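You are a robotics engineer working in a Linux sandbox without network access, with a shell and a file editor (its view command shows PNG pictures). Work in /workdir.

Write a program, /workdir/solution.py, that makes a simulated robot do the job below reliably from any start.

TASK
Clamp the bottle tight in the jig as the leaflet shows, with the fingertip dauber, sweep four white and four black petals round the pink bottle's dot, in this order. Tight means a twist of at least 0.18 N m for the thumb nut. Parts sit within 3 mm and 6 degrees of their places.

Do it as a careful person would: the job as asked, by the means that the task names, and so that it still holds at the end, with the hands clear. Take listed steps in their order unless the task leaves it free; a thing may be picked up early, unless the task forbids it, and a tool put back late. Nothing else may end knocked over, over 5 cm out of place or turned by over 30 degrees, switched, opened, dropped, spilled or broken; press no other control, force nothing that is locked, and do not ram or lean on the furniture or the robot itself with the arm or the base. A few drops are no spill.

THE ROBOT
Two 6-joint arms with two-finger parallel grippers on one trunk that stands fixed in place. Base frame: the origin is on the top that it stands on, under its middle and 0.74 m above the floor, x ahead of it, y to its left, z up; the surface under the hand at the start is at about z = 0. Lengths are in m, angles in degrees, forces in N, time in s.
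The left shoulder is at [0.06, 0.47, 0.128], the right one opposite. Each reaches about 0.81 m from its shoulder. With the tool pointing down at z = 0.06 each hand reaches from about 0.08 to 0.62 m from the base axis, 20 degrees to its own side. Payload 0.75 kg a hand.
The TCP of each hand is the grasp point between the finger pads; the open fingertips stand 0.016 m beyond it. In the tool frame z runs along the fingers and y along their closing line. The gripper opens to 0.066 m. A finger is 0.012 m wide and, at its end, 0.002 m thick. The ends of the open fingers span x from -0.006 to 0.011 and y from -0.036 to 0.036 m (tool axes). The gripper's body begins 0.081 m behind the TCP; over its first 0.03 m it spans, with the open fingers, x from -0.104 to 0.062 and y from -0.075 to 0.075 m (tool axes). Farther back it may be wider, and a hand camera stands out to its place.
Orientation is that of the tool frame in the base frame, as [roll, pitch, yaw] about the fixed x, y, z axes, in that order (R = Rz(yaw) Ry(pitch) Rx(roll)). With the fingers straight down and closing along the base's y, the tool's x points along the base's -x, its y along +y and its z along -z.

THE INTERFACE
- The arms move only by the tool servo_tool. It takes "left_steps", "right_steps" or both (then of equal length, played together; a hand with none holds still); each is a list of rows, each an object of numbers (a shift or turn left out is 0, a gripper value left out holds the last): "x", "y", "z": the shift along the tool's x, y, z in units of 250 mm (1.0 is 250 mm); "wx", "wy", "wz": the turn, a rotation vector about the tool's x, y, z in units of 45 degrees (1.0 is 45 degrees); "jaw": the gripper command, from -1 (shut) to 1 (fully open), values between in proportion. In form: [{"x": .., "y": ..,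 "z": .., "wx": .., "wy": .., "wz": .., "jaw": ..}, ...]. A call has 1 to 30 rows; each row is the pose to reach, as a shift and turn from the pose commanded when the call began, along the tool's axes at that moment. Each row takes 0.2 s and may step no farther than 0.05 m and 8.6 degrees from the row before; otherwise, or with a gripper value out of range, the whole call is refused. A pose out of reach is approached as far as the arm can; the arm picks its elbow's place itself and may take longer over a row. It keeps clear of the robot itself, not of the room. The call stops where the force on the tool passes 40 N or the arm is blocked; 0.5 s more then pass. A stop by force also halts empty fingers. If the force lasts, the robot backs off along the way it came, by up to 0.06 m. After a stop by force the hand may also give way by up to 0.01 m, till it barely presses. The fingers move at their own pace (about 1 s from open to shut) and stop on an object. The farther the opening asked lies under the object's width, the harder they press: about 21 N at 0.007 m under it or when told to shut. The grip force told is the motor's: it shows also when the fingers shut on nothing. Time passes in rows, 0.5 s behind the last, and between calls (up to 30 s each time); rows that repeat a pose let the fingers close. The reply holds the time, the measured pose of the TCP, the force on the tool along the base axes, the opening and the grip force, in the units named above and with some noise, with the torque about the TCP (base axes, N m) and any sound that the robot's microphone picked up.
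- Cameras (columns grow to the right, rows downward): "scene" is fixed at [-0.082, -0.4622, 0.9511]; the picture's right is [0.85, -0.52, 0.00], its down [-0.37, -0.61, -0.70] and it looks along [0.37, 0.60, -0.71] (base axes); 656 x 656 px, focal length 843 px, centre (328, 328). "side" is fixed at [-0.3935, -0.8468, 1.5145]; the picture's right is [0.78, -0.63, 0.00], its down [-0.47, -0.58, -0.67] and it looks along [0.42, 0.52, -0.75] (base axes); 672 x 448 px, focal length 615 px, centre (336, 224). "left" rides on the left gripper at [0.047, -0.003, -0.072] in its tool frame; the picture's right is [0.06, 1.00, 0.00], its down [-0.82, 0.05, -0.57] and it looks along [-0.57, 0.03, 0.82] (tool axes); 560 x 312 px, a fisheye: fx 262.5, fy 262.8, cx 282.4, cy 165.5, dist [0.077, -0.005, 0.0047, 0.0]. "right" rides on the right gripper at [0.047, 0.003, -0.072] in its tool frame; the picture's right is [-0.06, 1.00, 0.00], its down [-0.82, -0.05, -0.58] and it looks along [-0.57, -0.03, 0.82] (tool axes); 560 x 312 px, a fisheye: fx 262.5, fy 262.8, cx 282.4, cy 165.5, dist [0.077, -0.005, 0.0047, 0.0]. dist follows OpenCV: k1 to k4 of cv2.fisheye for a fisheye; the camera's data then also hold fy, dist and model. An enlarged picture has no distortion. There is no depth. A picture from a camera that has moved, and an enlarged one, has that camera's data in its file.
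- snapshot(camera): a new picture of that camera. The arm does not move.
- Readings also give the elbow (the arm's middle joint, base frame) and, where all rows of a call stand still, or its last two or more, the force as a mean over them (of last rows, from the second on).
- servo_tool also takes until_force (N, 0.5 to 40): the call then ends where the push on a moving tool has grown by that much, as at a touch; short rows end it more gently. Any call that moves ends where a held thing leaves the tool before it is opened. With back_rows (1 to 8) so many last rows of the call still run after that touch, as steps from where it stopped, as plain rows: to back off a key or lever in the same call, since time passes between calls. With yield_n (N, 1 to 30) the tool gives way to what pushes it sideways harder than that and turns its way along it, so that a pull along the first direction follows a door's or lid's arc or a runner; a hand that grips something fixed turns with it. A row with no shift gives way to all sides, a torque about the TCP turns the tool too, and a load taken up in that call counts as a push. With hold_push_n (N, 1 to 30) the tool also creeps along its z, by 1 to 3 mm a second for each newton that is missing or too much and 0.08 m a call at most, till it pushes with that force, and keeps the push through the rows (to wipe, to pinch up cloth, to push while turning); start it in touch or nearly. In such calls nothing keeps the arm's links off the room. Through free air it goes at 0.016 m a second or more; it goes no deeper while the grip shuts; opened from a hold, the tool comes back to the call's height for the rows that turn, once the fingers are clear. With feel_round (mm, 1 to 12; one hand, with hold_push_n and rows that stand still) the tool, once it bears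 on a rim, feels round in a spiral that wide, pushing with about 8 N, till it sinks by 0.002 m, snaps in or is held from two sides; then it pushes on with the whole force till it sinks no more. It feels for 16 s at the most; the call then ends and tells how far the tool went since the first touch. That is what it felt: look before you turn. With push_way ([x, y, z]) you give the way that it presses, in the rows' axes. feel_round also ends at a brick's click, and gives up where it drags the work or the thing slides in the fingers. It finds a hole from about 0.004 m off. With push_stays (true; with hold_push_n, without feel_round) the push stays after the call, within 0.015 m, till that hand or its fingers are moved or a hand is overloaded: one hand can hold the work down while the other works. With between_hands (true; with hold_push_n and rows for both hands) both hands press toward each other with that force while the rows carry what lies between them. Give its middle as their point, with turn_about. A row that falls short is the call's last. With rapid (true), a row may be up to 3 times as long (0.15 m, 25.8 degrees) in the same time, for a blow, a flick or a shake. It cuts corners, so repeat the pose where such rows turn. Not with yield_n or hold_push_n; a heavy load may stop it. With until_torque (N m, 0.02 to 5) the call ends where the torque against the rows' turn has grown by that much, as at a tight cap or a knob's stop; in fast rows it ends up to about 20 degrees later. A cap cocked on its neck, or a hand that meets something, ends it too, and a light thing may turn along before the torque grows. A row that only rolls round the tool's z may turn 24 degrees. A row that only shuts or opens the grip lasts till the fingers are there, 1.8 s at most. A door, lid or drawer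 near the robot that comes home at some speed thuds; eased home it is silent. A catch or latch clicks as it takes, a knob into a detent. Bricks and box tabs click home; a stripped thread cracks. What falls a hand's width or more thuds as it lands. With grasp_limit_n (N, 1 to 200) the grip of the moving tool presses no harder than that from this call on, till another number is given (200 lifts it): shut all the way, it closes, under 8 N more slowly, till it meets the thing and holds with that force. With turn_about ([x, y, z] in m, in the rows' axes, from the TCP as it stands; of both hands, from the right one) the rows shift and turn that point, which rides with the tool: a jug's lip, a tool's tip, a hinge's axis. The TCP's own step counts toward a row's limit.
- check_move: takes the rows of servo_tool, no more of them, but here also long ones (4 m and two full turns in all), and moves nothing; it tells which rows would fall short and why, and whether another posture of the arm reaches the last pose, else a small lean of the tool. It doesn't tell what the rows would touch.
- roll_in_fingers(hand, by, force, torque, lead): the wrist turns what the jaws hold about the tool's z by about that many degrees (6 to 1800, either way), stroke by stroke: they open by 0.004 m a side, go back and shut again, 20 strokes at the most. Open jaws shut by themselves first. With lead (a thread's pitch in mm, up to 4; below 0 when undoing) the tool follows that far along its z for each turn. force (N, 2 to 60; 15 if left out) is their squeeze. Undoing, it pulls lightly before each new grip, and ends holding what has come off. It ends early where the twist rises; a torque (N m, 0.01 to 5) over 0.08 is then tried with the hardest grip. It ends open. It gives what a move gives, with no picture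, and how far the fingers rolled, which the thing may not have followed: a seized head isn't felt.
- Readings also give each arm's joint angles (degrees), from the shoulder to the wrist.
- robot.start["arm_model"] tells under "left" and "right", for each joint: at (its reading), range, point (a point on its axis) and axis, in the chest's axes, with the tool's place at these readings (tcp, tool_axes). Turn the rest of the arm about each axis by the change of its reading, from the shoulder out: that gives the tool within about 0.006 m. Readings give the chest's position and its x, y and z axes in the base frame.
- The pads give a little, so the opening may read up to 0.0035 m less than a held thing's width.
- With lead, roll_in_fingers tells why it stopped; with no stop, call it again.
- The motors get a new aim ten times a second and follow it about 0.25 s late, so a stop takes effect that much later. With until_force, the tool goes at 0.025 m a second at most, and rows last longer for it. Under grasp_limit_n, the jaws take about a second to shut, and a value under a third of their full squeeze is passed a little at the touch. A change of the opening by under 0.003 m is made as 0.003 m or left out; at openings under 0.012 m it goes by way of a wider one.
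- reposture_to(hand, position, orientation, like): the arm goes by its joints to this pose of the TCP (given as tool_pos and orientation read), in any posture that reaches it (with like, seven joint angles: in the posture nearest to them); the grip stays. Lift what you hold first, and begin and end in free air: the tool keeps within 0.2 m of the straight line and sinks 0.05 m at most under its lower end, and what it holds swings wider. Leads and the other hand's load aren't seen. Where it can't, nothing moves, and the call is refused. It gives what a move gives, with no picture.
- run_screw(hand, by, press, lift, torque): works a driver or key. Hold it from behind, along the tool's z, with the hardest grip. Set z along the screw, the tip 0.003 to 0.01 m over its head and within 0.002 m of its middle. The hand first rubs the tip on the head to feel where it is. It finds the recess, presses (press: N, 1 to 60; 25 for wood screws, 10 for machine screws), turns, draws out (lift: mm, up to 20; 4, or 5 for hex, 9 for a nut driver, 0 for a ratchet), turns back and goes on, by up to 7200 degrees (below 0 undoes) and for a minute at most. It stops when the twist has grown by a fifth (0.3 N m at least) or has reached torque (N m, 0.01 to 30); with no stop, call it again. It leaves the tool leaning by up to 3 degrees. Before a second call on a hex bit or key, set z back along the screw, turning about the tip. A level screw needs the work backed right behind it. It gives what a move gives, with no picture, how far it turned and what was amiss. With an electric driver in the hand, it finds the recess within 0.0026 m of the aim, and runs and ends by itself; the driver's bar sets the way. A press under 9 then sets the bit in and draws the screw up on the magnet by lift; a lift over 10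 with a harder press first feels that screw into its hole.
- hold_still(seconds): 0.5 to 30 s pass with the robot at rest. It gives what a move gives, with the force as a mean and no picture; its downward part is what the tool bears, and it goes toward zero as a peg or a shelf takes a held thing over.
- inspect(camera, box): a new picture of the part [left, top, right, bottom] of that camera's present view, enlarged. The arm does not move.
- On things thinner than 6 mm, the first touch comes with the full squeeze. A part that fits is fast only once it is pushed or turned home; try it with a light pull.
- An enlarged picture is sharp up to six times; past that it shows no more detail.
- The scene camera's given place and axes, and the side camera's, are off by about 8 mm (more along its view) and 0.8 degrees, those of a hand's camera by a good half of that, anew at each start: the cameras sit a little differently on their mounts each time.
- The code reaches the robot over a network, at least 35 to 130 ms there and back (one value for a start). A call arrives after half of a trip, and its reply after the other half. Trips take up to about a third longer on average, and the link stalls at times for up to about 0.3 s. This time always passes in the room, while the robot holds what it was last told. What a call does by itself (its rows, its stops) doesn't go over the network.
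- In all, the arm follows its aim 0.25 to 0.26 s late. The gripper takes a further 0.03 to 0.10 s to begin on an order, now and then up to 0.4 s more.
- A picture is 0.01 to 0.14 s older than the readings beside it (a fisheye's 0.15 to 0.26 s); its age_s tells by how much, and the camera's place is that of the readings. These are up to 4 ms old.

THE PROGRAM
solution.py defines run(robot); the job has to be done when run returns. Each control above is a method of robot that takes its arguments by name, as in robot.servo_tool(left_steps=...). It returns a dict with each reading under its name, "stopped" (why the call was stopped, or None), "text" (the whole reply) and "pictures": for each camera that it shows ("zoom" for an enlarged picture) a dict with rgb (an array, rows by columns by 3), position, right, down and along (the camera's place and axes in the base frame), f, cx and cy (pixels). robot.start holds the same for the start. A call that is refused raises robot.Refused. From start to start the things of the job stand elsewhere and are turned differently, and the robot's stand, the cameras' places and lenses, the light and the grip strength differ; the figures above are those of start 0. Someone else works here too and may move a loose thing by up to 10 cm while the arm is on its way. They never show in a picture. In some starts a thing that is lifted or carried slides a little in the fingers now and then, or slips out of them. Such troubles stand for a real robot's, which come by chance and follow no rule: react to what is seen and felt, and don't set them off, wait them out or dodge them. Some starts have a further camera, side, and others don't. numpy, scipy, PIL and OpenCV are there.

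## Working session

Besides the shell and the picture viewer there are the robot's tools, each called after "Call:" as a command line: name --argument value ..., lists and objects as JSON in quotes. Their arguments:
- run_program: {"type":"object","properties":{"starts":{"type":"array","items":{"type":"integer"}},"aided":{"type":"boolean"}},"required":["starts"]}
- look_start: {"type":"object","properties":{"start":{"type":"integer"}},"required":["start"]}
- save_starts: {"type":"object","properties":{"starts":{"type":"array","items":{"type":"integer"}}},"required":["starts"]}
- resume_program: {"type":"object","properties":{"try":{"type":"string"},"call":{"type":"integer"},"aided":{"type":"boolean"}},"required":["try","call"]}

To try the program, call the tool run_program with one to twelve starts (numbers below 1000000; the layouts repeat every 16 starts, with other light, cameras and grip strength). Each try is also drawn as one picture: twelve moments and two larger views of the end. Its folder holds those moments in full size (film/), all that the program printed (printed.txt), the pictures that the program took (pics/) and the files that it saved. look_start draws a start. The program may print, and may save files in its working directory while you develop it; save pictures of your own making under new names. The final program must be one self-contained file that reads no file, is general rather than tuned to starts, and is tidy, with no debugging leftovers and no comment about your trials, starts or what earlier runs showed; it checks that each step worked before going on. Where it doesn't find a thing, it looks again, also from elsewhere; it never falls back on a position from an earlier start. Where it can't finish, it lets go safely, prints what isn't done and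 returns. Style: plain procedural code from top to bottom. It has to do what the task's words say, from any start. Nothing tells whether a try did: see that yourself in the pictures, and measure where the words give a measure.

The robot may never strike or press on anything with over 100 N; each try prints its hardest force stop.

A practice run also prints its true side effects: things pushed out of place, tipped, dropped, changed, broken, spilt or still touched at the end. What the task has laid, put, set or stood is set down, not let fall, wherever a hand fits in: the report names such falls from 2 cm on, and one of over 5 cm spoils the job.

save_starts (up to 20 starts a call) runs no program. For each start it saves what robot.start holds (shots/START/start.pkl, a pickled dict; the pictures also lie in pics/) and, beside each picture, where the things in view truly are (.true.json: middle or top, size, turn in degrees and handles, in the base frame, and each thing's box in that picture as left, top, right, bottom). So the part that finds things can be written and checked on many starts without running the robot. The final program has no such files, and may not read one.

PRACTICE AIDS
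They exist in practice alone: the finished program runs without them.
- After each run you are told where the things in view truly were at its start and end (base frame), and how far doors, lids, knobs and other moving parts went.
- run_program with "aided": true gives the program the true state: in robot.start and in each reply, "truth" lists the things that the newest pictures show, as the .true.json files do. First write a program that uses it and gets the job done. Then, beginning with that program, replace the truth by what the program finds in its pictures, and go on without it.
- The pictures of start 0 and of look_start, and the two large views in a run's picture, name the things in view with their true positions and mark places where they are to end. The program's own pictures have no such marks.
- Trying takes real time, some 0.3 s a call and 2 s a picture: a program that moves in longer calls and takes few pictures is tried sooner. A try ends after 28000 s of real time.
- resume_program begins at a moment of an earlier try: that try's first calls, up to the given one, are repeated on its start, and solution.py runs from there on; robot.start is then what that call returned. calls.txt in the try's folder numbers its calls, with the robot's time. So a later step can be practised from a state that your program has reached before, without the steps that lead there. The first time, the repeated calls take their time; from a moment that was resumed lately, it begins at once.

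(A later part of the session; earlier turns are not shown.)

```bash
cd /workdir && cat src/h_handle.py
```

```text
# ---------------------------------------------------------------- taking a part

RESTAGING = 15      # what it costs, in a grasp's plan, to set a part down once more
HOPELESS = 90       # the cost from which on a grasp is not tried
SPARE = 12          # how much wider than a part the fingers open, in millimetres


def grip_pose(x, z, pitch, tips=TIPS, across=0):
    """The tool in the frame of a part that it holds; unless it is turned across, its camera is on the part's +x side."""
    return shift(x * MM, 0, z * MM) @ turn("z", 180 + across) @ turn("y", pitch) @ DOWN @ inv(tips)


def crampedness(arm, room, things, tool, opening):
    """A cost for working at a tool pose: it grows as room runs out there, just above it and on the way in."""
    way = [angles_for(arm, T) for T in (tool, shift(z=0.025) @ tool, tool @ shift(z=-0.04))]
    if any(angles is None for angles in way):
        return np.inf
    room_left, wrist = clearance(arm, room, np.array(way), things, opening).min() / MM, abs(way[0][5])
    return 3 * max(10 - room_left, 0) + 10 * max(3 - room_left, 0) + wrist / 100 + max(wrist - 155, 0) / 2


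def yaws_of(part):
    return range(0, 360, 30) if part["kind"] is NUT else (0, 180)


def best_turn(arm, room, part, place, grip, opening):
    """The cost of putting a part in its place with this grip, and the turn of the part that keeps it lowest."""
    things = obstacles(arm, room, part)
    return min((crampedness(arm, room, things, place @ turn("z", yaw) @ grip, opening), yaw) for yaw in yaws_of(part))


def awkwardness(tool, opening):
    """A cost for the hand's lean and for nearing the table: the farther behind the fingertips, the more room it wants."""
    points = hand_skin(round(opening))
    over_table = (carry(tool, points)[:, 2] + 0.12 * (points[:, 2] - TIPS[2, 3])).min() / MM
    return 0.2 * lean_of(tool) + 4 * max(lean_of(tool) - 53, 0) + 5 * max(1 - over_table, 0)


def best_posture(sort, grip, opening):
    """The cost of setting a part down out of this grip, and the posture to set it in: the nearer to upright, the better."""
    choices = [(40 * rank + awkwardness(posture @ turn("z", yaw) @ grip, opening), posture @ turn("z", yaw))
               for (rank, posture), yaw in product(enumerate(sort["postures"]), (0, 180))]
    return min(choices, key=lambda choice: choice[0])


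def righting_grips(sort, lying):
    """The grips for a part that lies in this pose, the best first, each with its cost and the width that it closes on.

    The hand leans one way to take the part and the other way to set it down, which turns the part by a quarter.
    """
    closing_lines, choices = {"x": turn("z", 90), "y": np.eye(4), "z": turn("x", 90)}, []
    for (x, z, axis, width), yaw, side, pitch in product(sort["holds"], (0, 180), (0, 180), np.arange(0, 360, 7.5)):
        tips = turn("z", yaw) @ shift(x * MM, 0, z * MM) @ closing_lines[axis] @ turn("z", side) @ turn("y", pitch) @ DOWN
        if lean_of(lying @ tips) < 62 and abs((lying @ tips)[2, 1]) < 0.35:
            for depth in (6, 2):
                grip = tips @ shift(z=depth * MM) @ inv(TIPS)
                sight = 0.15 * lean_of(lying @ grip @ turn("y", -35))
                cost = awkwardness(lying @ grip, width + SPARE) + best_posture(sort, grip, width + SPARE)[0] + sight + 6 - depth
                choices.append((cost, grip, width))
    return sorted(choices, key=lambda choice: choice[0])


def plan_righting(arm, room, part):
    """Chooses how to take a fallen part. Returns a plan as plan_grasp does."""
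    best, things = (2 * HOPELESS, part, None, 0), obstacles(arm, room, part)
    for cost, grip, width in righting_grips(part["kind"], part["pose"]):
        if cost < best[0]:
            cramped = crampedness(arm, room, things, part["pose"] @ grip, width + SPARE)
            if cramped < HOPELESS and cost + cramped < best[0]:
                best = cost + cramped, part, grip, width
    debug("righting", where(room, part["pose"]), "%.1f" % best[0], best[3], best[2] is not None and (lean_of(part["pose"] @ best[2]), lean_of(best_posture(part["kind"], best[2], best[3] + SPARE)[1] @ best[2])))
    return best


def plan_grasp(arm, room, part, place):
    """Chooses how to take a part so that there is room for the hand here and, if possible, at its place.

    Turns the part's frame to suit. Returns the plan's cost, the part, the grip (None if there is none) and the width
    that it closes on.
    """
    if has_fallen(part):
        return plan_righting(arm, room, part)
    grips, things = part["kind"]["grips"], obstacles(arm, room, part)
    rolls = (0,) if part["pose"][2, 3] > 2 * MM else (0, 8, -8, 15, -15, 22, -22, 28, -28)
    choices = sorted((k * 1.5 + abs(pitch) * 0.2 + abs(roll) * 0.6, k, pitch, roll)
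                     for k, pitch, roll in product(range(len(grips)), (0, 10, -10, 20, -20, 30, -30), rolls))
    best, put_costs = (HOPELESS, 0, None, 0), {}
    for cost, k, pitch, roll in choices:
        if cost > best[0]:
            break
        x, z, across, width = grips[k]
        grip = grip_pose(x, z, pitch, across=across) @ TIPS @ turn("x", roll) @ inv(TIPS)
        if not roll and (k, pitch) not in put_costs:
            put_costs[k, pitch] = min(best_turn(arm, room, part, place, grip, width + SPARE)[0], 2 * RESTAGING)
        cost += RESTAGING if roll else put_costs[k, pitch]
        for yaw in yaws_of(part) if cost < best[0] else ():
            total = cost + crampedness(arm, room, things, part["pose"] @ turn("z", yaw) @ grip, width + SPARE)
            if total < best[0]:
                best = total, yaw, grip, width
                chosen = k, pitch, roll  # debug
    cost, yaw, grip, width = best
    debug("grasp", where(room, part["pose"])[[0, 1, 5]], "%.1f" % cost, yaw, chosen if cost < HOPELESS else None)
    part["pose"] = part["pose"] @ turn("z", yaw)
    return cost, part, grip, width


def come_to_part(arm, room, parts, place):
    """Brings the open hand over the handiest of these parts. Returns the part, the grip and the width that it closes on."""
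    for _ in range(3):
        plans = [plan_grasp(arm, room, part, place) for part in parts]
        _, part, grip, width = min(plans, key=lambda plan: (plan[2] is None, plan[0]))
        if grip is None:
            raise Failed("there is no room to take the " + part["kind"]["name"])
        set_opening(arm, width + SPARE, 4)
        travel(arm, room, part["pose"] @ grip @ shift(z=-0.06))
        view = snapshot(arm)
        if sight_part(arm, room, part, view):
            return part, grip, width
        if not sight_part(arm, room, part, view, 18, 25, askew=True):
            break
    forget(room, part)
    raise Failed("the %s is not where it was" % part["kind"]["name"])


def rise_clear(arm, room):
    """Raises the hand until it, or what it holds, is clear of everything, as far as there is room above."""
    for _ in range(8):
        points = carry(hand_pose(arm), cargo_of(arm) if arm["load"] else hand_skin(round(arm["opening"])))
        if points[:, 2].min() > (0.02 if arm["load"] else 0.11) and distance_to(obstacles(arm, room), points[None])[0] > 0.006:
            return
        above = angles_for(arm, shift(z=0.02) @ hand_pose(arm))
        if above is None:
            return
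        here, higher = clearance(arm, room, np.array([arm["angles"], above]), [], arm["opening"])
        if higher < min(here - MM, 4 * MM):
            return
        glide(arm, shift(z=0.02) @ hand_pose(arm), 8, rest=0)
        if arm["load"]:
            sight_load(arm, room, snapshot(arm))


def take(arm, room, parts, place):
    """Takes up the handiest of these parts, and measures how it sits in the fingers."""
    part, grip, width = come_to_part(arm, room, parts, place)
    name = part["kind"]["name"]
    settle(arm, part["pose"] @ grip @ shift(z=-0.06), (2, 1.5, 5), 1.0)
    glide(arm, part["pose"] @ grip @ shift(z=-0.012), 10)
    if not sight_part(arm, room, part, snapshot(arm), 2, 2):
        raise Failed("the %s is not where it was" % name)
    settle(arm, part["pose"] @ grip @ shift(z=-0.012), (2, 1.5, 5), 1.0)
    glide(arm, part["pose"] @ grip, 10)
    settle(arm, part["pose"] @ grip, (1.0, 1.0, 1.5), 1.0)
    debug("settled", gap(part["pose"] @ grip, hand_pose(arm)))
    if np.linalg.norm(to_vector(inv(part["pose"] @ grip) @ hand_pose(arm))[:3]) > 5 * MM:
        raise Failed("the hand does not get to the " + name)
    arm["grip"] = inv(hand_pose(arm)) @ part["pose"]
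    set_opening(arm, 0, 3)
    debug("closed", arm["opening"], arm["reply"][arm["side"] + "_grip_force"])
    if not width - 5 < arm["opening"] < width + 6:
        forget(room, part)
        raise Failed("the fingers missed the " + name)
    arm["load"] = part
    sight_load(arm, room, snapshot(arm))
    glide(arm, shift(z=0.03) @ hand_pose(arm), 8)
    sight_load(arm, room, snapshot(arm))
    rise_clear(arm, room)


# ---------------------------------------------------------------- setting a part down

BEARING = 8.0      # the upward force that shows a part to bear on something; the joints' friction reads as half of it


def off_place(arm, place):
    """How far the held part is from a place, in that place's axes."""
    return to_vector(inv(place) @ hand_pose(arm) @ arm["grip"])


def ease_down(arm, place, guided):
    """Lowers the held part toward a place in small steps that also mend its line, until it bears on something.

    From so many millimetres above the place on, it is guided by its slot or stud and has some play.
    """
    play_in_slot, last = spread(1.2, 1.0), np.inf
    for count in range(160):
        off = off_place(arm, place)
        stalled = off[2] > last - 0.4 * MM
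        if arm["force"][2] > (BEARING if stalled else BEARING + 5) or off[2] < -2.5 * MM:
            break
        if off[2] < (guided - 3) * MM:
            stray = off - off.clip(-play_in_slot, play_in_slot)
            down = 2.0 * MM if np.abs(stray[:2]).max() < 0.7 * MM else 0.7 * MM
        else:
            stray = off
            down = 1.5 * MM if np.abs(off[:2]).max() < 0.5 * MM else 0.4 * MM
        before = arm['force'] @ place[:3, :3]  # debug
        aim, last = off - stray * [0.5, 0.5, 0, 0.6, 0.6, 0.6] - [0, 0, down, 0, 0, 0], off[2]
        glide(arm, place @ from_vector(aim) @ inv(arm["grip"]), rest=0)
        TRACE.append(np.r_[count, show(off), down / MM, before, arm['force'] @ place[:3, :3], show(off_place(arm, place))[2]])  # debug
    debug("eased", count, show(off), arm["force"])


def push_down(arm, force, rows, **options):
    play(arm, [{}] * rows, hold_push_n=force, push_way=(-hand_pose(arm)[2, :3]).tolist(), **options)


def draw_back(arm, height):
    """Draws the fingers back along their length until their tips are above a height."""
    for _ in range(4):
        tips = hand_pose(arm) @ TIPS
        if tips[2, 3] < height:
            glide(arm, hand_pose(arm) @ shift(z=(height + 0.008 - tips[2, 3]) / tips[2, 2]), 12)


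def let_go(arm, spare=SPARE + 1):
    """Opens the fingers and draws them back until they are clear of the part."""
    part, arm["load"] = arm["load"], None
    part["pose"] = hand_pose(arm) @ arm["grip"]
    set_opening(arm, arm["opening"] + spare, 3)
    draw_back(arm, carry(part["pose"], part["kind"]["skin"])[:, 2].max() + 0.02)


def free_spot(arm, room, posture):
    """The roomiest place on the table near by where the held part can be set in a posture and be taken again."""
    sort, here = arm["load"]["kind"], hand_pose(arm)[:3, 3]
    things, opening = obstacles(arm, room), min(round(arm["opening"]) + 30, FULL_OPENING)
    tool = posture @ inv(arm["grip"])
    next_grip = grip_pose(*sort["grips"][0][:2], 0) if posture[2, 2] > 0.9 else righting_grips(sort, posture)[0][1]
    spots = np.array([pose(arm["foot"]) @ turn("z", bearing) @ shift(radius) @ turn("z", yaw) for bearing, radius, yaw
                      in product(range(-79, 10, 6), np.arange(0.22, 0.37, 0.02), range(0, 360, 45))])
    cloud = np.concatenate([carry(posture, sort["skin"])] + [carry(T, hand_skin(opening)[::6]) for T in (tool, posture @ next_grip)])
    merits = distance_to(things + room["walls"], np.array([carry(spot, cloud) for spot in spots]))
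    best = np.inf, None
    for count, k in enumerate(np.argsort(0.03 * np.linalg.norm(spots[:, :3, 3] - here, axis=1) - merits)[:300]):
        cost = sum(crampedness(arm, room, things, spots[k] @ T, opening) for T in (tool, tool @ shift(z=-0.06), posture @ next_grip))
        best = min(best, (cost, k), key=lambda choice: choice[0])
        if best[0] < count / 10:
            break
    debug("spot cost", best[0], count, merits[best[1]] if best[1] is not None else None)
    if best[0] > HOPELESS:
        raise Failed("there is no free spot for the " + sort["name"])
    return spots[best[1]]


def set_aside(arm, room):
    """Sets the held part on a free spot of the table: upright, or as near to that as the grip allows."""
    part = arm["load"]
    posture = best_posture(part["kind"], inv(arm["grip"]), arm["opening"] + SPARE)[1]
    spot = free_spot(arm, room, posture)
    debug("set aside at", where(room, spot), 180 - lean_of(posture), lean_of(posture @ inv(arm["grip"])))
    travel(arm, room, shift(z=0.03) @ spot @ posture @ inv(arm["grip"]))
    for height in (0.02, 0.006):
        sight_load(arm, room, snapshot(arm))
        settle(arm, shift(z=height) @ spot, (4, 4, 2), 1.0, point=arm["grip"] @ inv(posture))
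    push_down(arm, 3, 8)
    debug("down", gap(spot, hand_pose(arm) @ arm["grip"] @ inv(posture)))
    let_go(arm)
    spot = part["pose"] @ inv(posture)
    part["pose"] = shift(*spot[:2, 3]) @ turn("z", heading(spot)) @ posture


def fetch(arm, room, sort, place):
    """Takes a part of a sort with a grip that suits its place, if need be by way of a free spot.

    Returns the part's turn at that place.
    """
    parts = loose(room, sort)
    for _ in range(5):
        if not arm["load"]:
            take(arm, room, parts, place)
        parts = [arm["load"]]
        cost, yaw = best_turn(arm, room, arm["load"], place, inv(arm["grip"]), arm["opening"] + SPARE)
        debug("fetched", cost, arm["grip"][:3, 2], arm["grip"][:3, 3] / MM)
        if cost < 2 * RESTAGING and abs(arm["grip"][1, 2]) < np.sin(7 * DEG) and lean_of(arm["grip"]) < 36:
            return turn("z", yaw)
        set_aside(arm, room)
    raise Failed("the hand gets no good hold of the " + sort["name"])


# ---------------------------------------------------------------- putting a part into the jig

def look_at_both(arm, room):
    """Measures the held part and the jig in one picture."""
    view = snapshot(arm)
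    sight_load(arm, room, view)
    sight_jig(arm, room, view)
    keep("both", view, hand_pose(arm) @ arm["mount"], [room["jig"]], own_blockers(arm, hand_pose(arm)) + [p for p in room["parts"] if p is not arm["load"]])


def look_at_seated(arm, room, part):
    """Measures a part that the hand has let go of, if need be from higher up."""
    for mm in (2, 4, 8):
        view = snapshot(arm)
        sight_jig(arm, room, view)
        if sight_part(arm, room, part, view, mm, mm, mm / 2, askew=True):
            return
        glide(arm, shift(z=0.02) @ hand_pose(arm))
    forget(room, part)
    raise Failed("the %s is not seen in its place" % part["kind"]["name"])


def is_seated(off):
    """Whether a part that is so far off its place sits in it; the limits leave a margin for what the camera may be off."""
    return np.linalg.norm(off[:2]) < 2.5 * MM and abs(off[2]) < 4.5 * MM and np.linalg.norm(off[3:]) < 5 * DEG


def put_in(arm, room, place, mouth):
    """Lowers the held part into its place in the jig, whose slot or stud begins mouth millimetres higher.

    Where the part bears on the rim, it feels round for its way in; failing that, it is lifted off and lined up again.
    """
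    part, guided = arm["load"], min(mouth, SHANK_TOP - place[2, 3] / MM)
    travel(arm, room, shift(z=(mouth + 22) * MM) @ place @ inv(arm["grip"]))
    for _ in range(4):
        look_at_both(arm, room)
        settle(arm, shift(z=(mouth + 7) * MM) @ place, point=arm["grip"])
        look_at_both(arm, room)
        ease_down(arm, place, guided)
        if off_place(arm, place)[2] > 3 * MM:
            push_down(arm, 3, 5, feel_round=3)
            debug("felt", show(off_place(arm, place)), arm["force"], arm["reply"]["stopped"])
            ease_down(arm, place, guided)
        look_at_both(arm, room)
        debug("seen", show(off_place(arm, place)))
        if is_seated(off_place(arm, place)):
            let_go(arm)
            part["pose"] = place
            return
        glide(arm, shift(z=(mouth + 18) * MM - off_place(arm, place)[2]) @ hand_pose(arm), 5)
    raise Failed("the %s does not go into its place" % part["kind"]["name"])


def fit_part(arm, room, sort, seat, mouth):
    """Puts a part of a sort on its seat in the jig, unless it is there already, and sees that it sits. Returns the part."""
    place = room["jig"]["pose"] @ pose(np.array(seat) * MM)
    part = min(loose(room, sort), key=lambda part: np.linalg.norm(part["pose"][:2, 3] - place[:2, 3]))
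    if not arm["load"] and not has_fallen(part) and np.linalg.norm(part["pose"][:2, 3] - place[:2, 3]) < 0.015:
        grip = grip_pose(*sort["grips"][0][:2], 0)
        part["pose"] = place = place @ turn("z", best_turn(arm, room, part, place, grip, arm["opening"])[1])
        travel(arm, room, place @ grip @ shift(z=-0.07))
        look_at_seated(arm, room, part)
    if arm["load"] or not is_seated(to_vector(inv(place) @ part["pose"])):
        place = place @ fetch(arm, room, sort, place)
        part = arm["load"]
        part["pose"] = place      # should it leave the fingers near by, it is first looked for there
        put_in(arm, room, place, mouth)
        look_at_seated(arm, room, part)
    debug("SEATED", sort["name"], gap(place, part["pose"]))
    if not is_seated(to_vector(inv(place) @ part["pose"])):
        raise Failed("the %s does not sit right" % sort["name"])
    part["fitted"] = True
    return part


# ---------------------------------------------------------------- the bottle

CORNER = shift(8.5 * MM, 0, 15 * MM)   # the fingertips' corner, about which the pinched bottle swivels
NECK_PINCH = -28.0
AXIS = 72.5                            # the height of the bottle's axis in the jig
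REBOUND = 3.5 * MM                     # how far the bottle goes back after a pull toward its neck


def laid(jig, tilt):
    """The bottle's pose when it lies on the far saddle with its neck raised by so many degrees."""
    forward_by = 0.6 * max(tilt - 7, 0)
    return (jig["pose"] @ shift(0, (forward_by - 111) * MM, (AXIS + tilt / 15) * MM) @ turn("z", -90) @ turn("y", tilt)
            @ shift(-111 * MM))


def pinched_at(arm):
    """The place (x, z) of the fingertips' corner on the held bottle, in millimetres."""
    return (inv(arm["grip"]) @ CORNER)[[0, 2], 3] / MM


def pinch_neck(arm, bottle, grip):
    settle(arm, bottle["pose"] @ grip, (1.5, 1.0, 1.5), 1.0)
    set_opening(arm, 0, 3)
    debug("closed", arm["opening"])
    if not 36 < arm["opening"] < 56:
        raise Failed("the fingers missed the bottle's neck")
    arm["load"], arm["grip"] = bottle, inv(hand_pose(arm)) @ bottle["pose"]


def take_bottle(arm, room, bottle):
    """The body is wider than the grip: the leaning hand pinches the neck, whose end then bears on the palm."""
    grip = grip_pose(NECK_PINCH, 0, 45, CORNER)
    set_opening(arm, FULL_OPENING, 4)
    travel(arm, room, shift(z=0.08) @ bottle["pose"] @ grip)
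    for rise, mm in ((0.03, 6), (0.006, 3)):
        view = snapshot(arm)
        sight_jig(arm, room, view)
        if not sight_part(arm, room, bottle, view, mm, mm / 2):
            raise Failed("the bottle is not where it was")
        glide(arm, shift(z=rise) @ bottle["pose"] @ grip, 10)
    pinch_neck(arm, bottle, grip)
    arm["grip"] = inv(grip_pose(NECK_PINCH - 1.5, 0, 58, CORNER))
    glide(arm, shift(z=0.075) @ bottle["pose"] @ shift(0.008) @ grip, 6)
    debug("lifted", arm["opening"])
    glide(arm, shift(z=0.13) @ bottle["pose"] @ shift(0.008) @ grip, 8)
    sight_load(arm, room, snapshot(arm))
    debug("held", arm["opening"], pinched_at(arm))


def lay_bottle(arm, room):
    """Sets the bottle's base into the far saddle, then lowers its neck while the hand comes upright."""
    jig, bottle = room["jig"], arm["load"]
    bottle["pose"] = laid(jig, 0)      # should it leave the fingers, it is first looked for there
    glide(arm, shift(z=0.035) @ laid(jig, 20) @ inv(arm["grip"]), 12)
    look_at_both(arm, room)
    settle(arm, shift(z=0.012) @ laid(jig, 20), (2, 2, 3), 1.0, point=arm["grip"])
    debug("over", show(off_place(arm, laid(jig, 20))), arm["opening"], pinched_at(arm))
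    pinch, pitch = pinched_at(arm), np.arcsin(arm["grip"][2, 0]) / DEG
    path = [laid(jig, 20 - 11 * s ** 1.5) @ grip_pose(*pinch, pitch + (18 - pitch) * s, CORNER) for s in np.linspace(0, 1, 20)]
    follow(arm, inv(hand_pose(arm)) @ np.array([shift(z=0.008) @ path[0], shift(z=0.004) @ path[0]] + path))
    arm["grip"] = inv(grip_pose(*pinch, 18, CORNER))
    for tilt, ahead in ((7, 0), (3.5, 1.5), (0.8, 2)):
        look_at_both(arm, room)
        debug("low", tilt, show(off_place(arm, laid(jig, 0))), arm["opening"], pinched_at(arm))
        grip = grip_pose(*pinched_at(arm), 8 + tilt, CORNER)
        settle(arm, laid(jig, tilt) @ shift(-ahead * MM) @ grip @ CORNER, (1, 1, 2), 1.5, tries=8, point=CORNER)
        arm["grip"] = inv(grip)
    debug("down", show(off_place(arm, laid(jig, 0))), arm["opening"], arm["force"])
    push_down(arm, 3, 5)
    debug("pushed", show(off_place(arm, laid(jig, 0))), arm["opening"])
    let_go(arm, 15)
    bottle["pose"] = laid(jig, 0)


def sight_laid_bottle(arm, room, bottle):
    """Looks across the jig at the bottle, which may also lie aslant. Returns how far it is from its place."""
    place = laid(room["jig"], 0)
    travel(arm, room, aimed(arm, carry(place, [-0.1, 0, 0]), 0.2, heading(room["jig"]["pose"]) + 180, 10))
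    view = snapshot(arm)
    sight_jig(arm, room, view)
    bottle["pose"] = place
    if not sight_part(arm, room, bottle, view, 5, 0.5, 0.3, 0.7, askew=True):
        forget(room, bottle)
        raise Failed("the bottle is not seen in the jig")
    return to_vector(inv(place) @ bottle["pose"])


def centre_bottle(arm, room, bottle):
    """Slides the bottle along its saddles until it lies midway between the end stops."""
    place, grip, beyond = laid(room["jig"], 0), grip_pose(-50, 0, -8, CORNER), {True: REBOUND, False: 0.0}
    pulled = None
    for _ in range(6):
        off = sight_laid_bottle(arm, room, bottle)
        debug("bottle off", show(off), beyond);truth(arm["robot"], "pink")
        if abs(off[0]) < 1.6 * MM and is_seated(off) and abs(off[4]) < 2 * DEG:
            return
        if pulled is not None:
            beyond[pulled] = np.clip(beyond[pulled] + 0.7 * (off[0] if pulled else -off[0]), -MM, 6 * MM)
        pulled = bool(off[0] > 0)
        set_opening(arm, 58, 2)
        travel(arm, room, bottle["pose"] @ grip @ shift(z=-0.055))
        sight_jig(arm, room, snapshot(arm))
        glide(arm, bottle["pose"] @ grip, 8)
        pinch_neck(arm, bottle, grip)
        goal = place @ shift(-beyond[True] if pulled else beyond[False]) @ inv(arm["grip"]) @ CORNER
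        held = hand_pose(arm) @ CORNER
        settle(arm, pose(np.r_[goal[:2, 3], held[2, 3]], held[:3, :3]), (0.7, 2, 3), 3, tries=8, point=CORNER)
        if held[2, 3] - goal[2, 3] > 3 * MM:
            push_down(arm, 3, 12)
        debug("slid", show(off_place(arm, place)), arm["force"])
        let_go(arm, 15)
    raise Failed("the bottle does not lie midway between the end stops")


def fit_bottle(arm, room):
    """Lays the bottle into the saddles and the neck rest, unless it lies there already, and centres it."""
    bottle = loose(room, BOTTLE)[0]
    if not arm["load"] and not covers(room["jig"], bottle["pose"][:3, 3], 0):
        take_bottle(arm, room, bottle)
    if arm["load"]:
        lay_bottle(arm, room)
    centre_bottle(arm, room, bottle)
    bottle["fitted"] = True
```

```bash
cd /workdir && cat src/k_main.py src/e_plan.py dev_hooks.py tools/common.py
```

```text
# ---------------------------------------------------------------- the job

# For each arm: where it looks from, and what it looks for.
DUTIES = {"left": (NEAR_FAN + FAR_FAN[::-1], ((BOTTLE, 1), (STOP, 2), (SADDLE, 2), (BAR, 1), (REST, 1), (NUT, 2))),
          "right": (FAR_FAN, ((HANDLE, 1),))}
# Petals: the paint, the distance from the dot in mm, and the angles at which the arc starts and ends.
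PETALS = [("white", 15.8, *ends) for ends in ((-5, 95), (185, 85), (5, -95), (175, 275))]
PETALS += [("black", 13.3, *ends) for ends in ((-50, 50), (130, 230), (140, 40), (220, 320))]


def get_clear(arm, room):
    """After a failed step: finds out whether the hand still holds its part, and draws it away from the work."""
    note(arm, arm["robot"].hold_still(seconds=1.0))
    if arm["load"] and arm["opening"] < EMPTY:
        lost, arm["load"] = arm["load"], None
        astray = np.linalg.norm((hand_pose(arm) @ arm["grip"] - lost["pose"])[:2, 3]) > 0.02
        if lost["kind"] is DAUBER or (astray and lost["kind"] is not BOTTLE):
            forget(room, lost)
    if arm["load"]:
        glide(arm, shift(z=0.015) @ hand_pose(arm), 5)
        sight_load(arm, room, snapshot(arm))
    else:
        set_opening(arm, max(arm["opening"] + 10, 30), 3)
        if hand_pose(arm)[2, 3] < 0.17:
            glide(arm, hand_pose(arm) @ shift(z=-0.03), 8)
    rise_clear(arm, room)


def persist(arm, room, step, *arguments):
    """Does a step; where it fails, gets clear, looks over the table again and starts it anew."""
    for attempt in range(6):
        try:
            if attempt:
                get_clear(arm, room)
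                if not arm["load"] and room["walls"]:
                    find_loose(arm, room, *DUTIES[arm["side"]], upset=True)
            mark(step, arguments, attempt)
            return step(arm, room, *arguments)
        except Failed as failure:
            print("Trouble:", failure)
            trouble = failure
    raise trouble


def put_down(arm, room):
    """Ends an arm's work safely: stands whatever it holds on the table, and goes home."""
    get_clear(arm, room)
    if arm["load"]:
        if arm["load"]["kind"] is DAUBER:
            put_dauber_back(arm, room)
        elif arm["load"]["kind"] is BOTTLE:
            lay_bottle(arm, room)
        else:
            set_aside(arm, room)
    go_home(arm, room)


def survey(left, right, room):
    """Calibrates both arms on the jig, and finds the walls, the rack and the loose parts."""
    persist(right, room, calibrate_on_jig)
    views = persist(right, room, look_round, DUTIES["right"][0])
    persist(right, room, go_home)
    persist(left, room, calibrate_on_jig)
    left_views = persist(left, room, look_round, DUTIES["left"][0])
    room["walls"] = find_walls(left_views + views)
    room["racks"] = find_rack(left, room, left_views)
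    persist(left, room, find_loose, *DUTIES["left"], left_views)


def find_tools(arm, room):
    """Finds the dauber and the paints on the palette."""
    views = find_loose(arm, room, *DUTIES["right"])
    room["paints"] = find_paints(views, arm["foot"] + [0.35, 0.2, 0], 0.35)
    if not room["paints"]:
        room["paints"] = find_paints(look_round(arm, room, FAR_FAN, -10), arm["foot"] + [0.35, 0.2, 0], 0.35)
    if not room["paints"]:
        raise Failed("the palette is not found")


def run(robot):
    robot = Counter(robot)
    left, right = new_arm(robot, "left"), new_arm(robot, "right")
    room = {"jig": None, "racks": [], "parts": [], "walls": [], "paints": None, "dot": None}
    STATE.update(robot=robot, left=left, right=right, room=room)
    to_do = ["saddles", "end stops", "neck rest", "bottle", "clamp bar", "thumb nuts", "white petals", "black petals",
             "dauber back in its block"]
    arm = None
    try:
        room["jig"] = find_jig(robot)
        survey(left, right, room)
        arm = left
        for y in (-105, -15):
            persist(arm, room, fit_part, SADDLE, (0, y, SLOT_FLOOR), 12)
        to_do.remove("saddles")
        for y in (-154, 154):
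            persist(arm, room, fit_part, STOP, (0, y, SLOT_FLOOR), 12)
        to_do.remove("end stops")
        persist(arm, room, fit_part, REST, (0, 90, PLATE), 105)
        to_do.remove("neck rest")
        persist(arm, room, fit_bottle)
        to_do.remove("bottle")
        persist(arm, room, fit_part, BAR, (0, 90, 92), 31)
        to_do.remove("clamp bar")
        nuts = []
        for x, y in STUDS[::-1]:
            nuts.append(persist(arm, room, fit_part, NUT, (x, y, 113), 10))
            persist(arm, room, fasten, nuts[-1])
        persist(arm, room, fasten, nuts[0])
        to_do.remove("thumb nuts")
        persist(arm, room, go_home)

        arm = right
        persist(arm, room, find_tools)
        for paint in ("white", "black"):
            for petal in PETALS:
                if petal[0] == paint and not any(persist(arm, room, paint_petal, *petal, press) for press in (1.25, 1.6)):
                    print("A %s petal is swept, but hardly shows." % paint)
            to_do.remove(paint + " petals")
        persist(arm, room, put_dauber_back)
        to_do.remove("dauber back in its block")
        persist(arm, room, go_home)
        print("The bottle is clamped and the petals are painted.")
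    except Failed as failure:
        print("Stopped: %s. Not done: %s." % (failure, ", ".join(to_do) or "going home"))
        for _ in range(3 if arm else 0):
            try:
                put_down(arm, room)
                break
            except Failed as further:
                print("Trouble:", further)
    finally:
        finish(robot)

# ---------------------------------------------------------------- keeping clear

ROOMY = 0.02      # the distance from everything that long moves keep


def finger_solids(opening, grow):
    sections = (((8.9, -1), (0, 2), 15.5), ((20, -21), (5, 26), -39), ((26, -28), (6, 34), -52), ((20, -28), (8, 34), -80))
    return [solid([(x, side * (opening / 2 + y), z) for xs, ys, z in piece for x in xs for y in ys], grow)
            for side in (1, -1) for piece in (sections[:2], sections[1:])]


@cache
def hand_skin(opening):
    """Points on the fingers, the rail, the camera, the mount opposite it and the wrist, in the tool's frame."""
    body = (((-28, 26), (-75, 75), (-115, -81)), ((35, 62), (-12, 12), (-88, -64)),
            ((-104, -55), (-23, 23), (-140, -98)), ((-32, 32), (-35, 35), (-230, -115)))
    return np.concatenate([skin(finger_solids(opening, 0), 6), skin([block(*ranges) for ranges in body], 13)])


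def distance_to(things, clouds):
    """For each cloud of points, its least distance from the things' solids; below zero where it reaches into one."""
    least = np.full(len(clouds), ROOMY + 0.025)
    points, owners = clouds.reshape(-1, 3), np.repeat(np.arange(len(clouds)), clouds.shape[1])
    low, high = points.min(0), points.max(0)
    for thing in things:
        for body in thing["shape"]["solids"]:
            corners = carry(thing["pose"], body["corners"])
            start, end = corners.min(0) - least.max(), corners.max(0) + least.max()
            if (start < high).all() and (end > low).all():
                near = ((points > start) & (points < end)).all(1)
                gaps = carry(inv(thing["pose"]), points[near]) @ body["planes"][:, :3].T + body["planes"][:, 3]
                np.minimum.at(least, owners[near], gaps.max(1))
    return least


def obstacles(arm, room, *spared):
    """All that stands on the table, but for the held part and the spared ones."""
    parts = [part for part in room["parts"] if not any(part is other for other in (arm["load"], *spared))]
    return [room["jig"]] + room["racks"] + parts


def off_foot(points):
    """How far points, given from the arm's foot, are from the space that the robot keeps free round that foot."""
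    radius, height = np.hypot(points[..., 0], points[..., 1]), points[..., 2]
    return np.minimum(np.maximum(radius - 0.106, height - 0.076), np.maximum(radius - 0.068, height - 0.17)).min(-1)


def clearance(arm, room, angles, things, opening, cargo=None):
    """For rows of joint angles, how far the hand, points that it carries and the arm's links are from everything."""
    tools, axes, points = forward(arm, angles)
    true = warp(arm, angles, arm["errors"]) @ tools
    own = hand_skin(round(opening))
    hand = (own if cargo is None else np.concatenate([own, cargo])) @ true[:, :3, :3].transpose(0, 2, 1) + true[:, None, :3, 3]
    own = own @ tools[:, :3, :3].transpose(0, 2, 1) + tools[:, None, :3, 3]
    shoulder, elbow, wrist = points[:, 1], points[:, 2], points[:, 4]
    knee = shoulder + Rotation.from_rotvec(-11.3 * DEG * axes[:, 1]).apply(elbow - shoulder)
    links = np.concatenate([np.linspace(shoulder, knee, 16, axis=1), np.linspace(elbow, wrist, 12, axis=1)], 1)
    upper_arm = np.linalg.norm(own[:, ::5, None] - links[:, None, :12:2], axis=-1).min((1, 2)) - 0.05
    foot_error = arm["errors"][10:] * MM
    return np.min([distance_to(things + room["walls"], hand), distance_to(room["walls"], links + foot_error) - 0.022,
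                   hand[..., 2].min(1) + 0.007, upper_arm, off_foot(own - arm["foot"]),
                   off_foot(hand - arm["foot"] - foot_error) + 0.008], 0)


def cargo_of(arm):
    return carry(arm["grip"], arm["load"]["kind"]["skin"]) if arm["load"] else None


def swing(arm, goal, pace=28.0):
    """A move in which all joints turn evenly to the goal's angles."""
    fine = forward(arm, np.linspace(arm["angles"], goal, 21))[0]
    length, twist = (20 * max(np.linalg.norm(to_vector(inv(a) @ b)[part]) for a, b in zip(fine, fine[1:]))
                     for part in (slice(3), slice(3, 6)))
    shares = eased(np.r_[length, 0, 0, twist, 0, 0], pace if length > 0.08 else pace / 3, 8.0)
    arm["fix"] = np.zeros(6)
    follow(arm, inv(fine[0]) @ forward(arm, arm["angles"] + np.outer(shares, goal - arm["angles"]))[0])


def stations(a, b):
    """Joint angles at short intervals on an even move."""
    return np.linspace(a, b, int(np.abs(b - a)[:5].max() / 1.5 + abs(b - a)[5] / 8) + 3)


def way_out(arm, start, hub, measure):
    """Joint angles on the roomiest short way from start to the hub, found step by step on a lattice."""
    moves = np.array([move for move in product((-1, 0, 1), (-1, 0, 1), (0, 1)) if any(move)])
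    least = min(measure(start)[0] - 0.0015, 0.003)
    hub = np.r_[hub[:5], start[5]]
    queue, visited = [(0.0, 0.0, (0, 0, 0), [tuple(start)])], set()
    while queue and len(visited) < 500:
        _, cost, cell, way = heappop(queue)
        if cell not in visited:
            visited.add(cell)
            here = np.array(way[-1])
            if measure(here)[0] > ROOMY and measure(stations(here, hub)).min() > ROOMY:
                return np.array(way + [hub])
            steps = np.linalg.solve(joint_rates(arm, here), np.c_[moves * 0.012, 0 * moves].T).T * [1, 1, 1, 1, 1, 0]
            steps *= np.minimum(1, 10 / np.abs(steps).max(1, keepdims=True))
            gaps = np.minimum(measure(here + steps / 2), measure(here + steps))
            costs = cost + np.linalg.norm(moves, axis=1) * (1 + 4 * (1 - gaps / ROOMY).clip(0) ** 2)
            remaining = np.linalg.norm(forward(arm, here + steps)[0][:, :3, 3] - forward(arm, hub)[0][0, :3, 3], axis=1)
            for k in np.flatnonzero((gaps > least) & (overreach(arm, here + steps) < max(overreach(arm, here)[0], 0))):
                heappush(queue, (costs[k] + 2 * remaining[k] / 0.012, costs[k], tuple(cell + moves[k]),
                                 way + [tuple(here + steps[k])]))
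    raise Failed("the %s arm finds no clear way" % arm["side"])


def find_way(arm, room, goal):
    """Joint angles to pass on a clear way to the goal: by a hub in free air, with all short cuts that are as safe."""
    things, cargo = obstacles(arm, room), cargo_of(arm)

    def measure(angles):
        return clearance(arm, room, angles, things, arm["opening"], cargo)

    if measure(stations(arm["angles"], goal)).min() > ROOMY:
        return [goal]
    inward = unit(room["jig"]["pose"][:3, 3] - arm["foot"])
    hub = angles_for(arm, pose(arm["foot"] + 0.33 * inward + [0, 0, 0.25]) @ DOWN)
    way = np.concatenate([way_out(arm, arm["angles"], hub, measure), way_out(arm, goal, hub, measure)[::-1]])
    gaps, passed = measure(way).clip(None, ROOMY), [0]
    while passed[-1] < len(way) - 1:
        for k in range(len(way) - 1, passed[-1], -1):
            cut = stations(way[passed[-1]], way[k])
            nearest = np.linalg.norm(cut[:, None, :3] - way[passed[-1]:k + 1, :3], axis=-1).argmin(1)
            if k == passed[-1] + 1 or (measure(cut) > gaps[passed[-1] + nearest] - 0.002).all():
                passed.append(k)
                break
    debug("way with", len(passed) - 2, "vias; gaps", gaps[passed] / MM)
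    return way[passed[1:]]


def travel(arm, room, target, pace=28.0):
    """Goes to a true pose on a clear way."""
    goal = angles_for(arm, target)
    if goal is None:
        raise Failed("a pose is out of the %s arm's reach" % arm["side"])
    for angles in find_way(arm, room, goal):
        swing(arm, angles, pace)


def go_home(arm, room):
    for angles in find_way(arm, room, arm["home"]):
        swing(arm, angles)

import pickle
np.set_printoptions(precision=2,suppress=True,linewidth=200)
TRACE=[];RECORDS=[];KEPT=[0]
import builtins,os
def print(*a,flush=True):
    if os.getcwd()=='/workdir': return builtins.print(*a,flush=True)
    with open('log.txt','a') as f: builtins.print(*a,file=f)
def debug(*a): print(*a)
def show(v): return np.r_[v[:3]/MM,v[3:]/DEG]
def gap(A,B): return show(to_vector(inv(A)@B))
def draw(view,camera,things,blockers=(),scale=2,col=(255,0,0)):
    im=cv2.resize(view['rgb'],None,fx=scale,fy=scale,interpolation=cv2.INTER_CUBIC)
    for t in things:
        e=visible_edges(view,camera,t,list(things)+list(blockers))
        if not len(e): continue
        px,n=traces(view,inv(camera)@t['pose'],e)
        o,s=nearest_steps(view,px,n,2,t["shape"].get("tint"))
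        for p,oo,ss in zip((px+0.5)*scale-0.5,o,s):
            cv2.circle(im,(int(round(p[0]*16)),int(round(p[1]*16))),12,(0,255,0) if abs(oo)<1.2 and ss>0.055 else col,-1,cv2.LINE_AA,4)
    return im
def keep(name,view,camera,things,blockers=()):
    KEPT[0]+=1
    cv2.imwrite('k%03d_%s.jpg'%(KEPT[0],name),draw(view,camera,things,blockers,2 if view.get('model')=='fisheye' else 1)[...,::-1])
    print('   [k%03d]'%KEPT[0])
def record(name,arm,view,**more):
    RECORDS.append(dict(name=name,side=arm['side'],view={k:x for k,x in view.items() if k not in("image","tones","open","blockers")},tool=hand_pose(arm),mount=arm['mount'],angles=arm['angles'],read=arm['read'],opening=arm['opening'],errors=arm['errors'],**more))
def dump():
    pickle.dump(RECORDS,open('records.pkl','wb'));np.savetxt('trace.txt',np.array(TRACE),'%.2f')
class Counter:
    def __init__(s,r): s.r=r; s.n=0; s.start=r.start; s.Refused=r.Refused
    def __getattr__(s,k):
        f=getattr(s.r,k)
        def g(**kw):
            s.n+=1; return f(**kw)
        return g
def save_state(name,robot,**state):
    def strip(o):
        return {k:(None if k in('robot','reply') else v) for k,v in o.items()} if isinstance(o,dict) and 'robot' in o else o
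    pickle.dump({'n':robot.n,**{k:strip(v) for k,v in state.items()}},open('state_%s.pkl'%name,'wb'))
    print('STATE',name,'after call',robot.n,flush=True)
def load_state(path,robot):
    st=pickle.load(open(path,'rb'));kinds={k['name']:k for k in(SADDLE,STOP,REST,BOTTLE,BAR,NUT,HOLDER,HANDLE)}
    robot.n=st.get('n',273)
    for v in st.values():
        if isinstance(v,dict) and 'robot' in v: v['robot']=robot;note(v,robot.hold_still(seconds=0.5))
    for p in st['room']['parts']:
        p['kind']=kinds.get(p['kind']['name'],p['kind']);p['shape']=p['kind']['shape']
    return st
def refresh(room):
    room['jig']['shape']=jig_shape()
    for f in room['fixtures']+room['walls']: f['shape'].setdefault('tint',None)
STATE={}
def mark(step,arguments,attempt):
    robot=STATE['robot'];k=STATE['k']=STATE.get('k',0)+1
    name=step.__name__+''.join(' '+(a['name'] if isinstance(a,dict) and 'name' in a else str(a) if isinstance(a,(str,int,float)) or (isinstance(a,tuple) and not isinstance(a[0],tuple)) else '') for a in arguments)
    print('=====',k,name,'attempt',attempt,'call',robot.n,'t',max(STATE[s]['reply']['t'] for s in('left','right')))
    def strip(o): return {k:(None if k in('robot','reply') else v) for k,v in o.items()}
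    pickle.dump({'n':robot.n,'left':strip(STATE['left']),'right':strip(STATE['right']),'room':STATE['room']},open('state_%02d.pkl'%k,'wb'))
def finish(robot):
    print('===== END call',robot.n,'t',max(STATE[s]['reply']['t'] for s in('left','right')));dump()
def resume(robot,path):
    robot=Counter(robot);st=pickle.load(open(path,'rb'))
    kinds={(k['name'],len(k['skin'])):k for k in(SADDLE,STOP,REST,BOTTLE,BAR,NUT,HOLDER,HANDLE,DAUBER)}
    robot.n=st['n']
    for s in('left','right'): st[s]['robot']=robot
    reply=robot.hold_still(seconds=0.5)
    for s in('left','right'): note(st[s],reply)
    for p in st['room']['parts']:
        p['kind']=kinds.get((p['kind']['name'],len(p['kind']['skin'])),NUT);p['shape']=p['kind']['shape']
    for t in [st['room']['jig']]: t.setdefault('doubt',np.zeros((6,6)))
    STATE.update(robot=robot,left=st['left'],right=st['right'],room=st['room'])
    return robot,st['left'],st['right'],st['room']

NAMES={'bottle saddle':SADDLE,'end stop':STOP,'neck rest':REST,'clamp bar':BAR,'thumb nut':NUT,'pink bottle':BOTTLE}
TRUE_JIG=shift(0.275,0.11)
def truth_room(robot,room):
    F=room['jig']['pose']@inv(TRUE_JIG)
    room['parts']=[]
    for t in robot.start['truth']:
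        if t['name'] in NAMES:
            k=NAMES[t['name']]
            T=shift(t['centre'][0],t['centre'][1],t['foot_top_z'][0])@turn('z',t['yaw']+90) if k is not BOTTLE else shift(*t['centre'])@turn('z',-90)
            room['parts'].append({**placed(k['shape'],F@T),'kind':k})
    room['fixtures']=[room['jig'],placed(rack_shape(),F@shift(0.43,0.41))]
    room['walls']=[placed(shape([],[block((-600,900),(622,900),(-10,900)),block((-600,900),(575,900),(250,900)),solid([(x,y,z) for x,z in((530,0),(610,270),(900,0),(900,270)) for y in(-600,340)]),solid([(x,y,z) for x,z in((580,0),(630,270),(900,0),(900,270)) for y in(340,700)])]),F)]
def survey_views(arm,room):
    for bearing,radius,lean in((-2,0.27,25),(-22,0.27,25),(-42,0.27,25),(-62,0.27,25),(-82,0.27,25),(-50,0.42,10),(-28,0.42,10),(-5,0.40,10)):
        T=pose(arm['foot']+arm['errors'][10:]*MM)@turn('z',bearing)@shift(radius,0,0.25)@turn('y',lean)@DOWN
        travel(arm,room,T); record('survey',arm,snapshot(arm))
def where(room,T): return gap(room['jig']['pose'],T)
def truth(robot,name,camera='side'):
    if 'truth' not in robot.start: return
    p=robot.snapshot(camera=camera if camera in robot.start['pictures'] else 'scene');print('   TRUTH',[(t['centre'],t['yaw'],t['tilt']) for t in p['truth'] if name in t['name'] and (name!='nut' or t['centre'][2]>.02)])
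```

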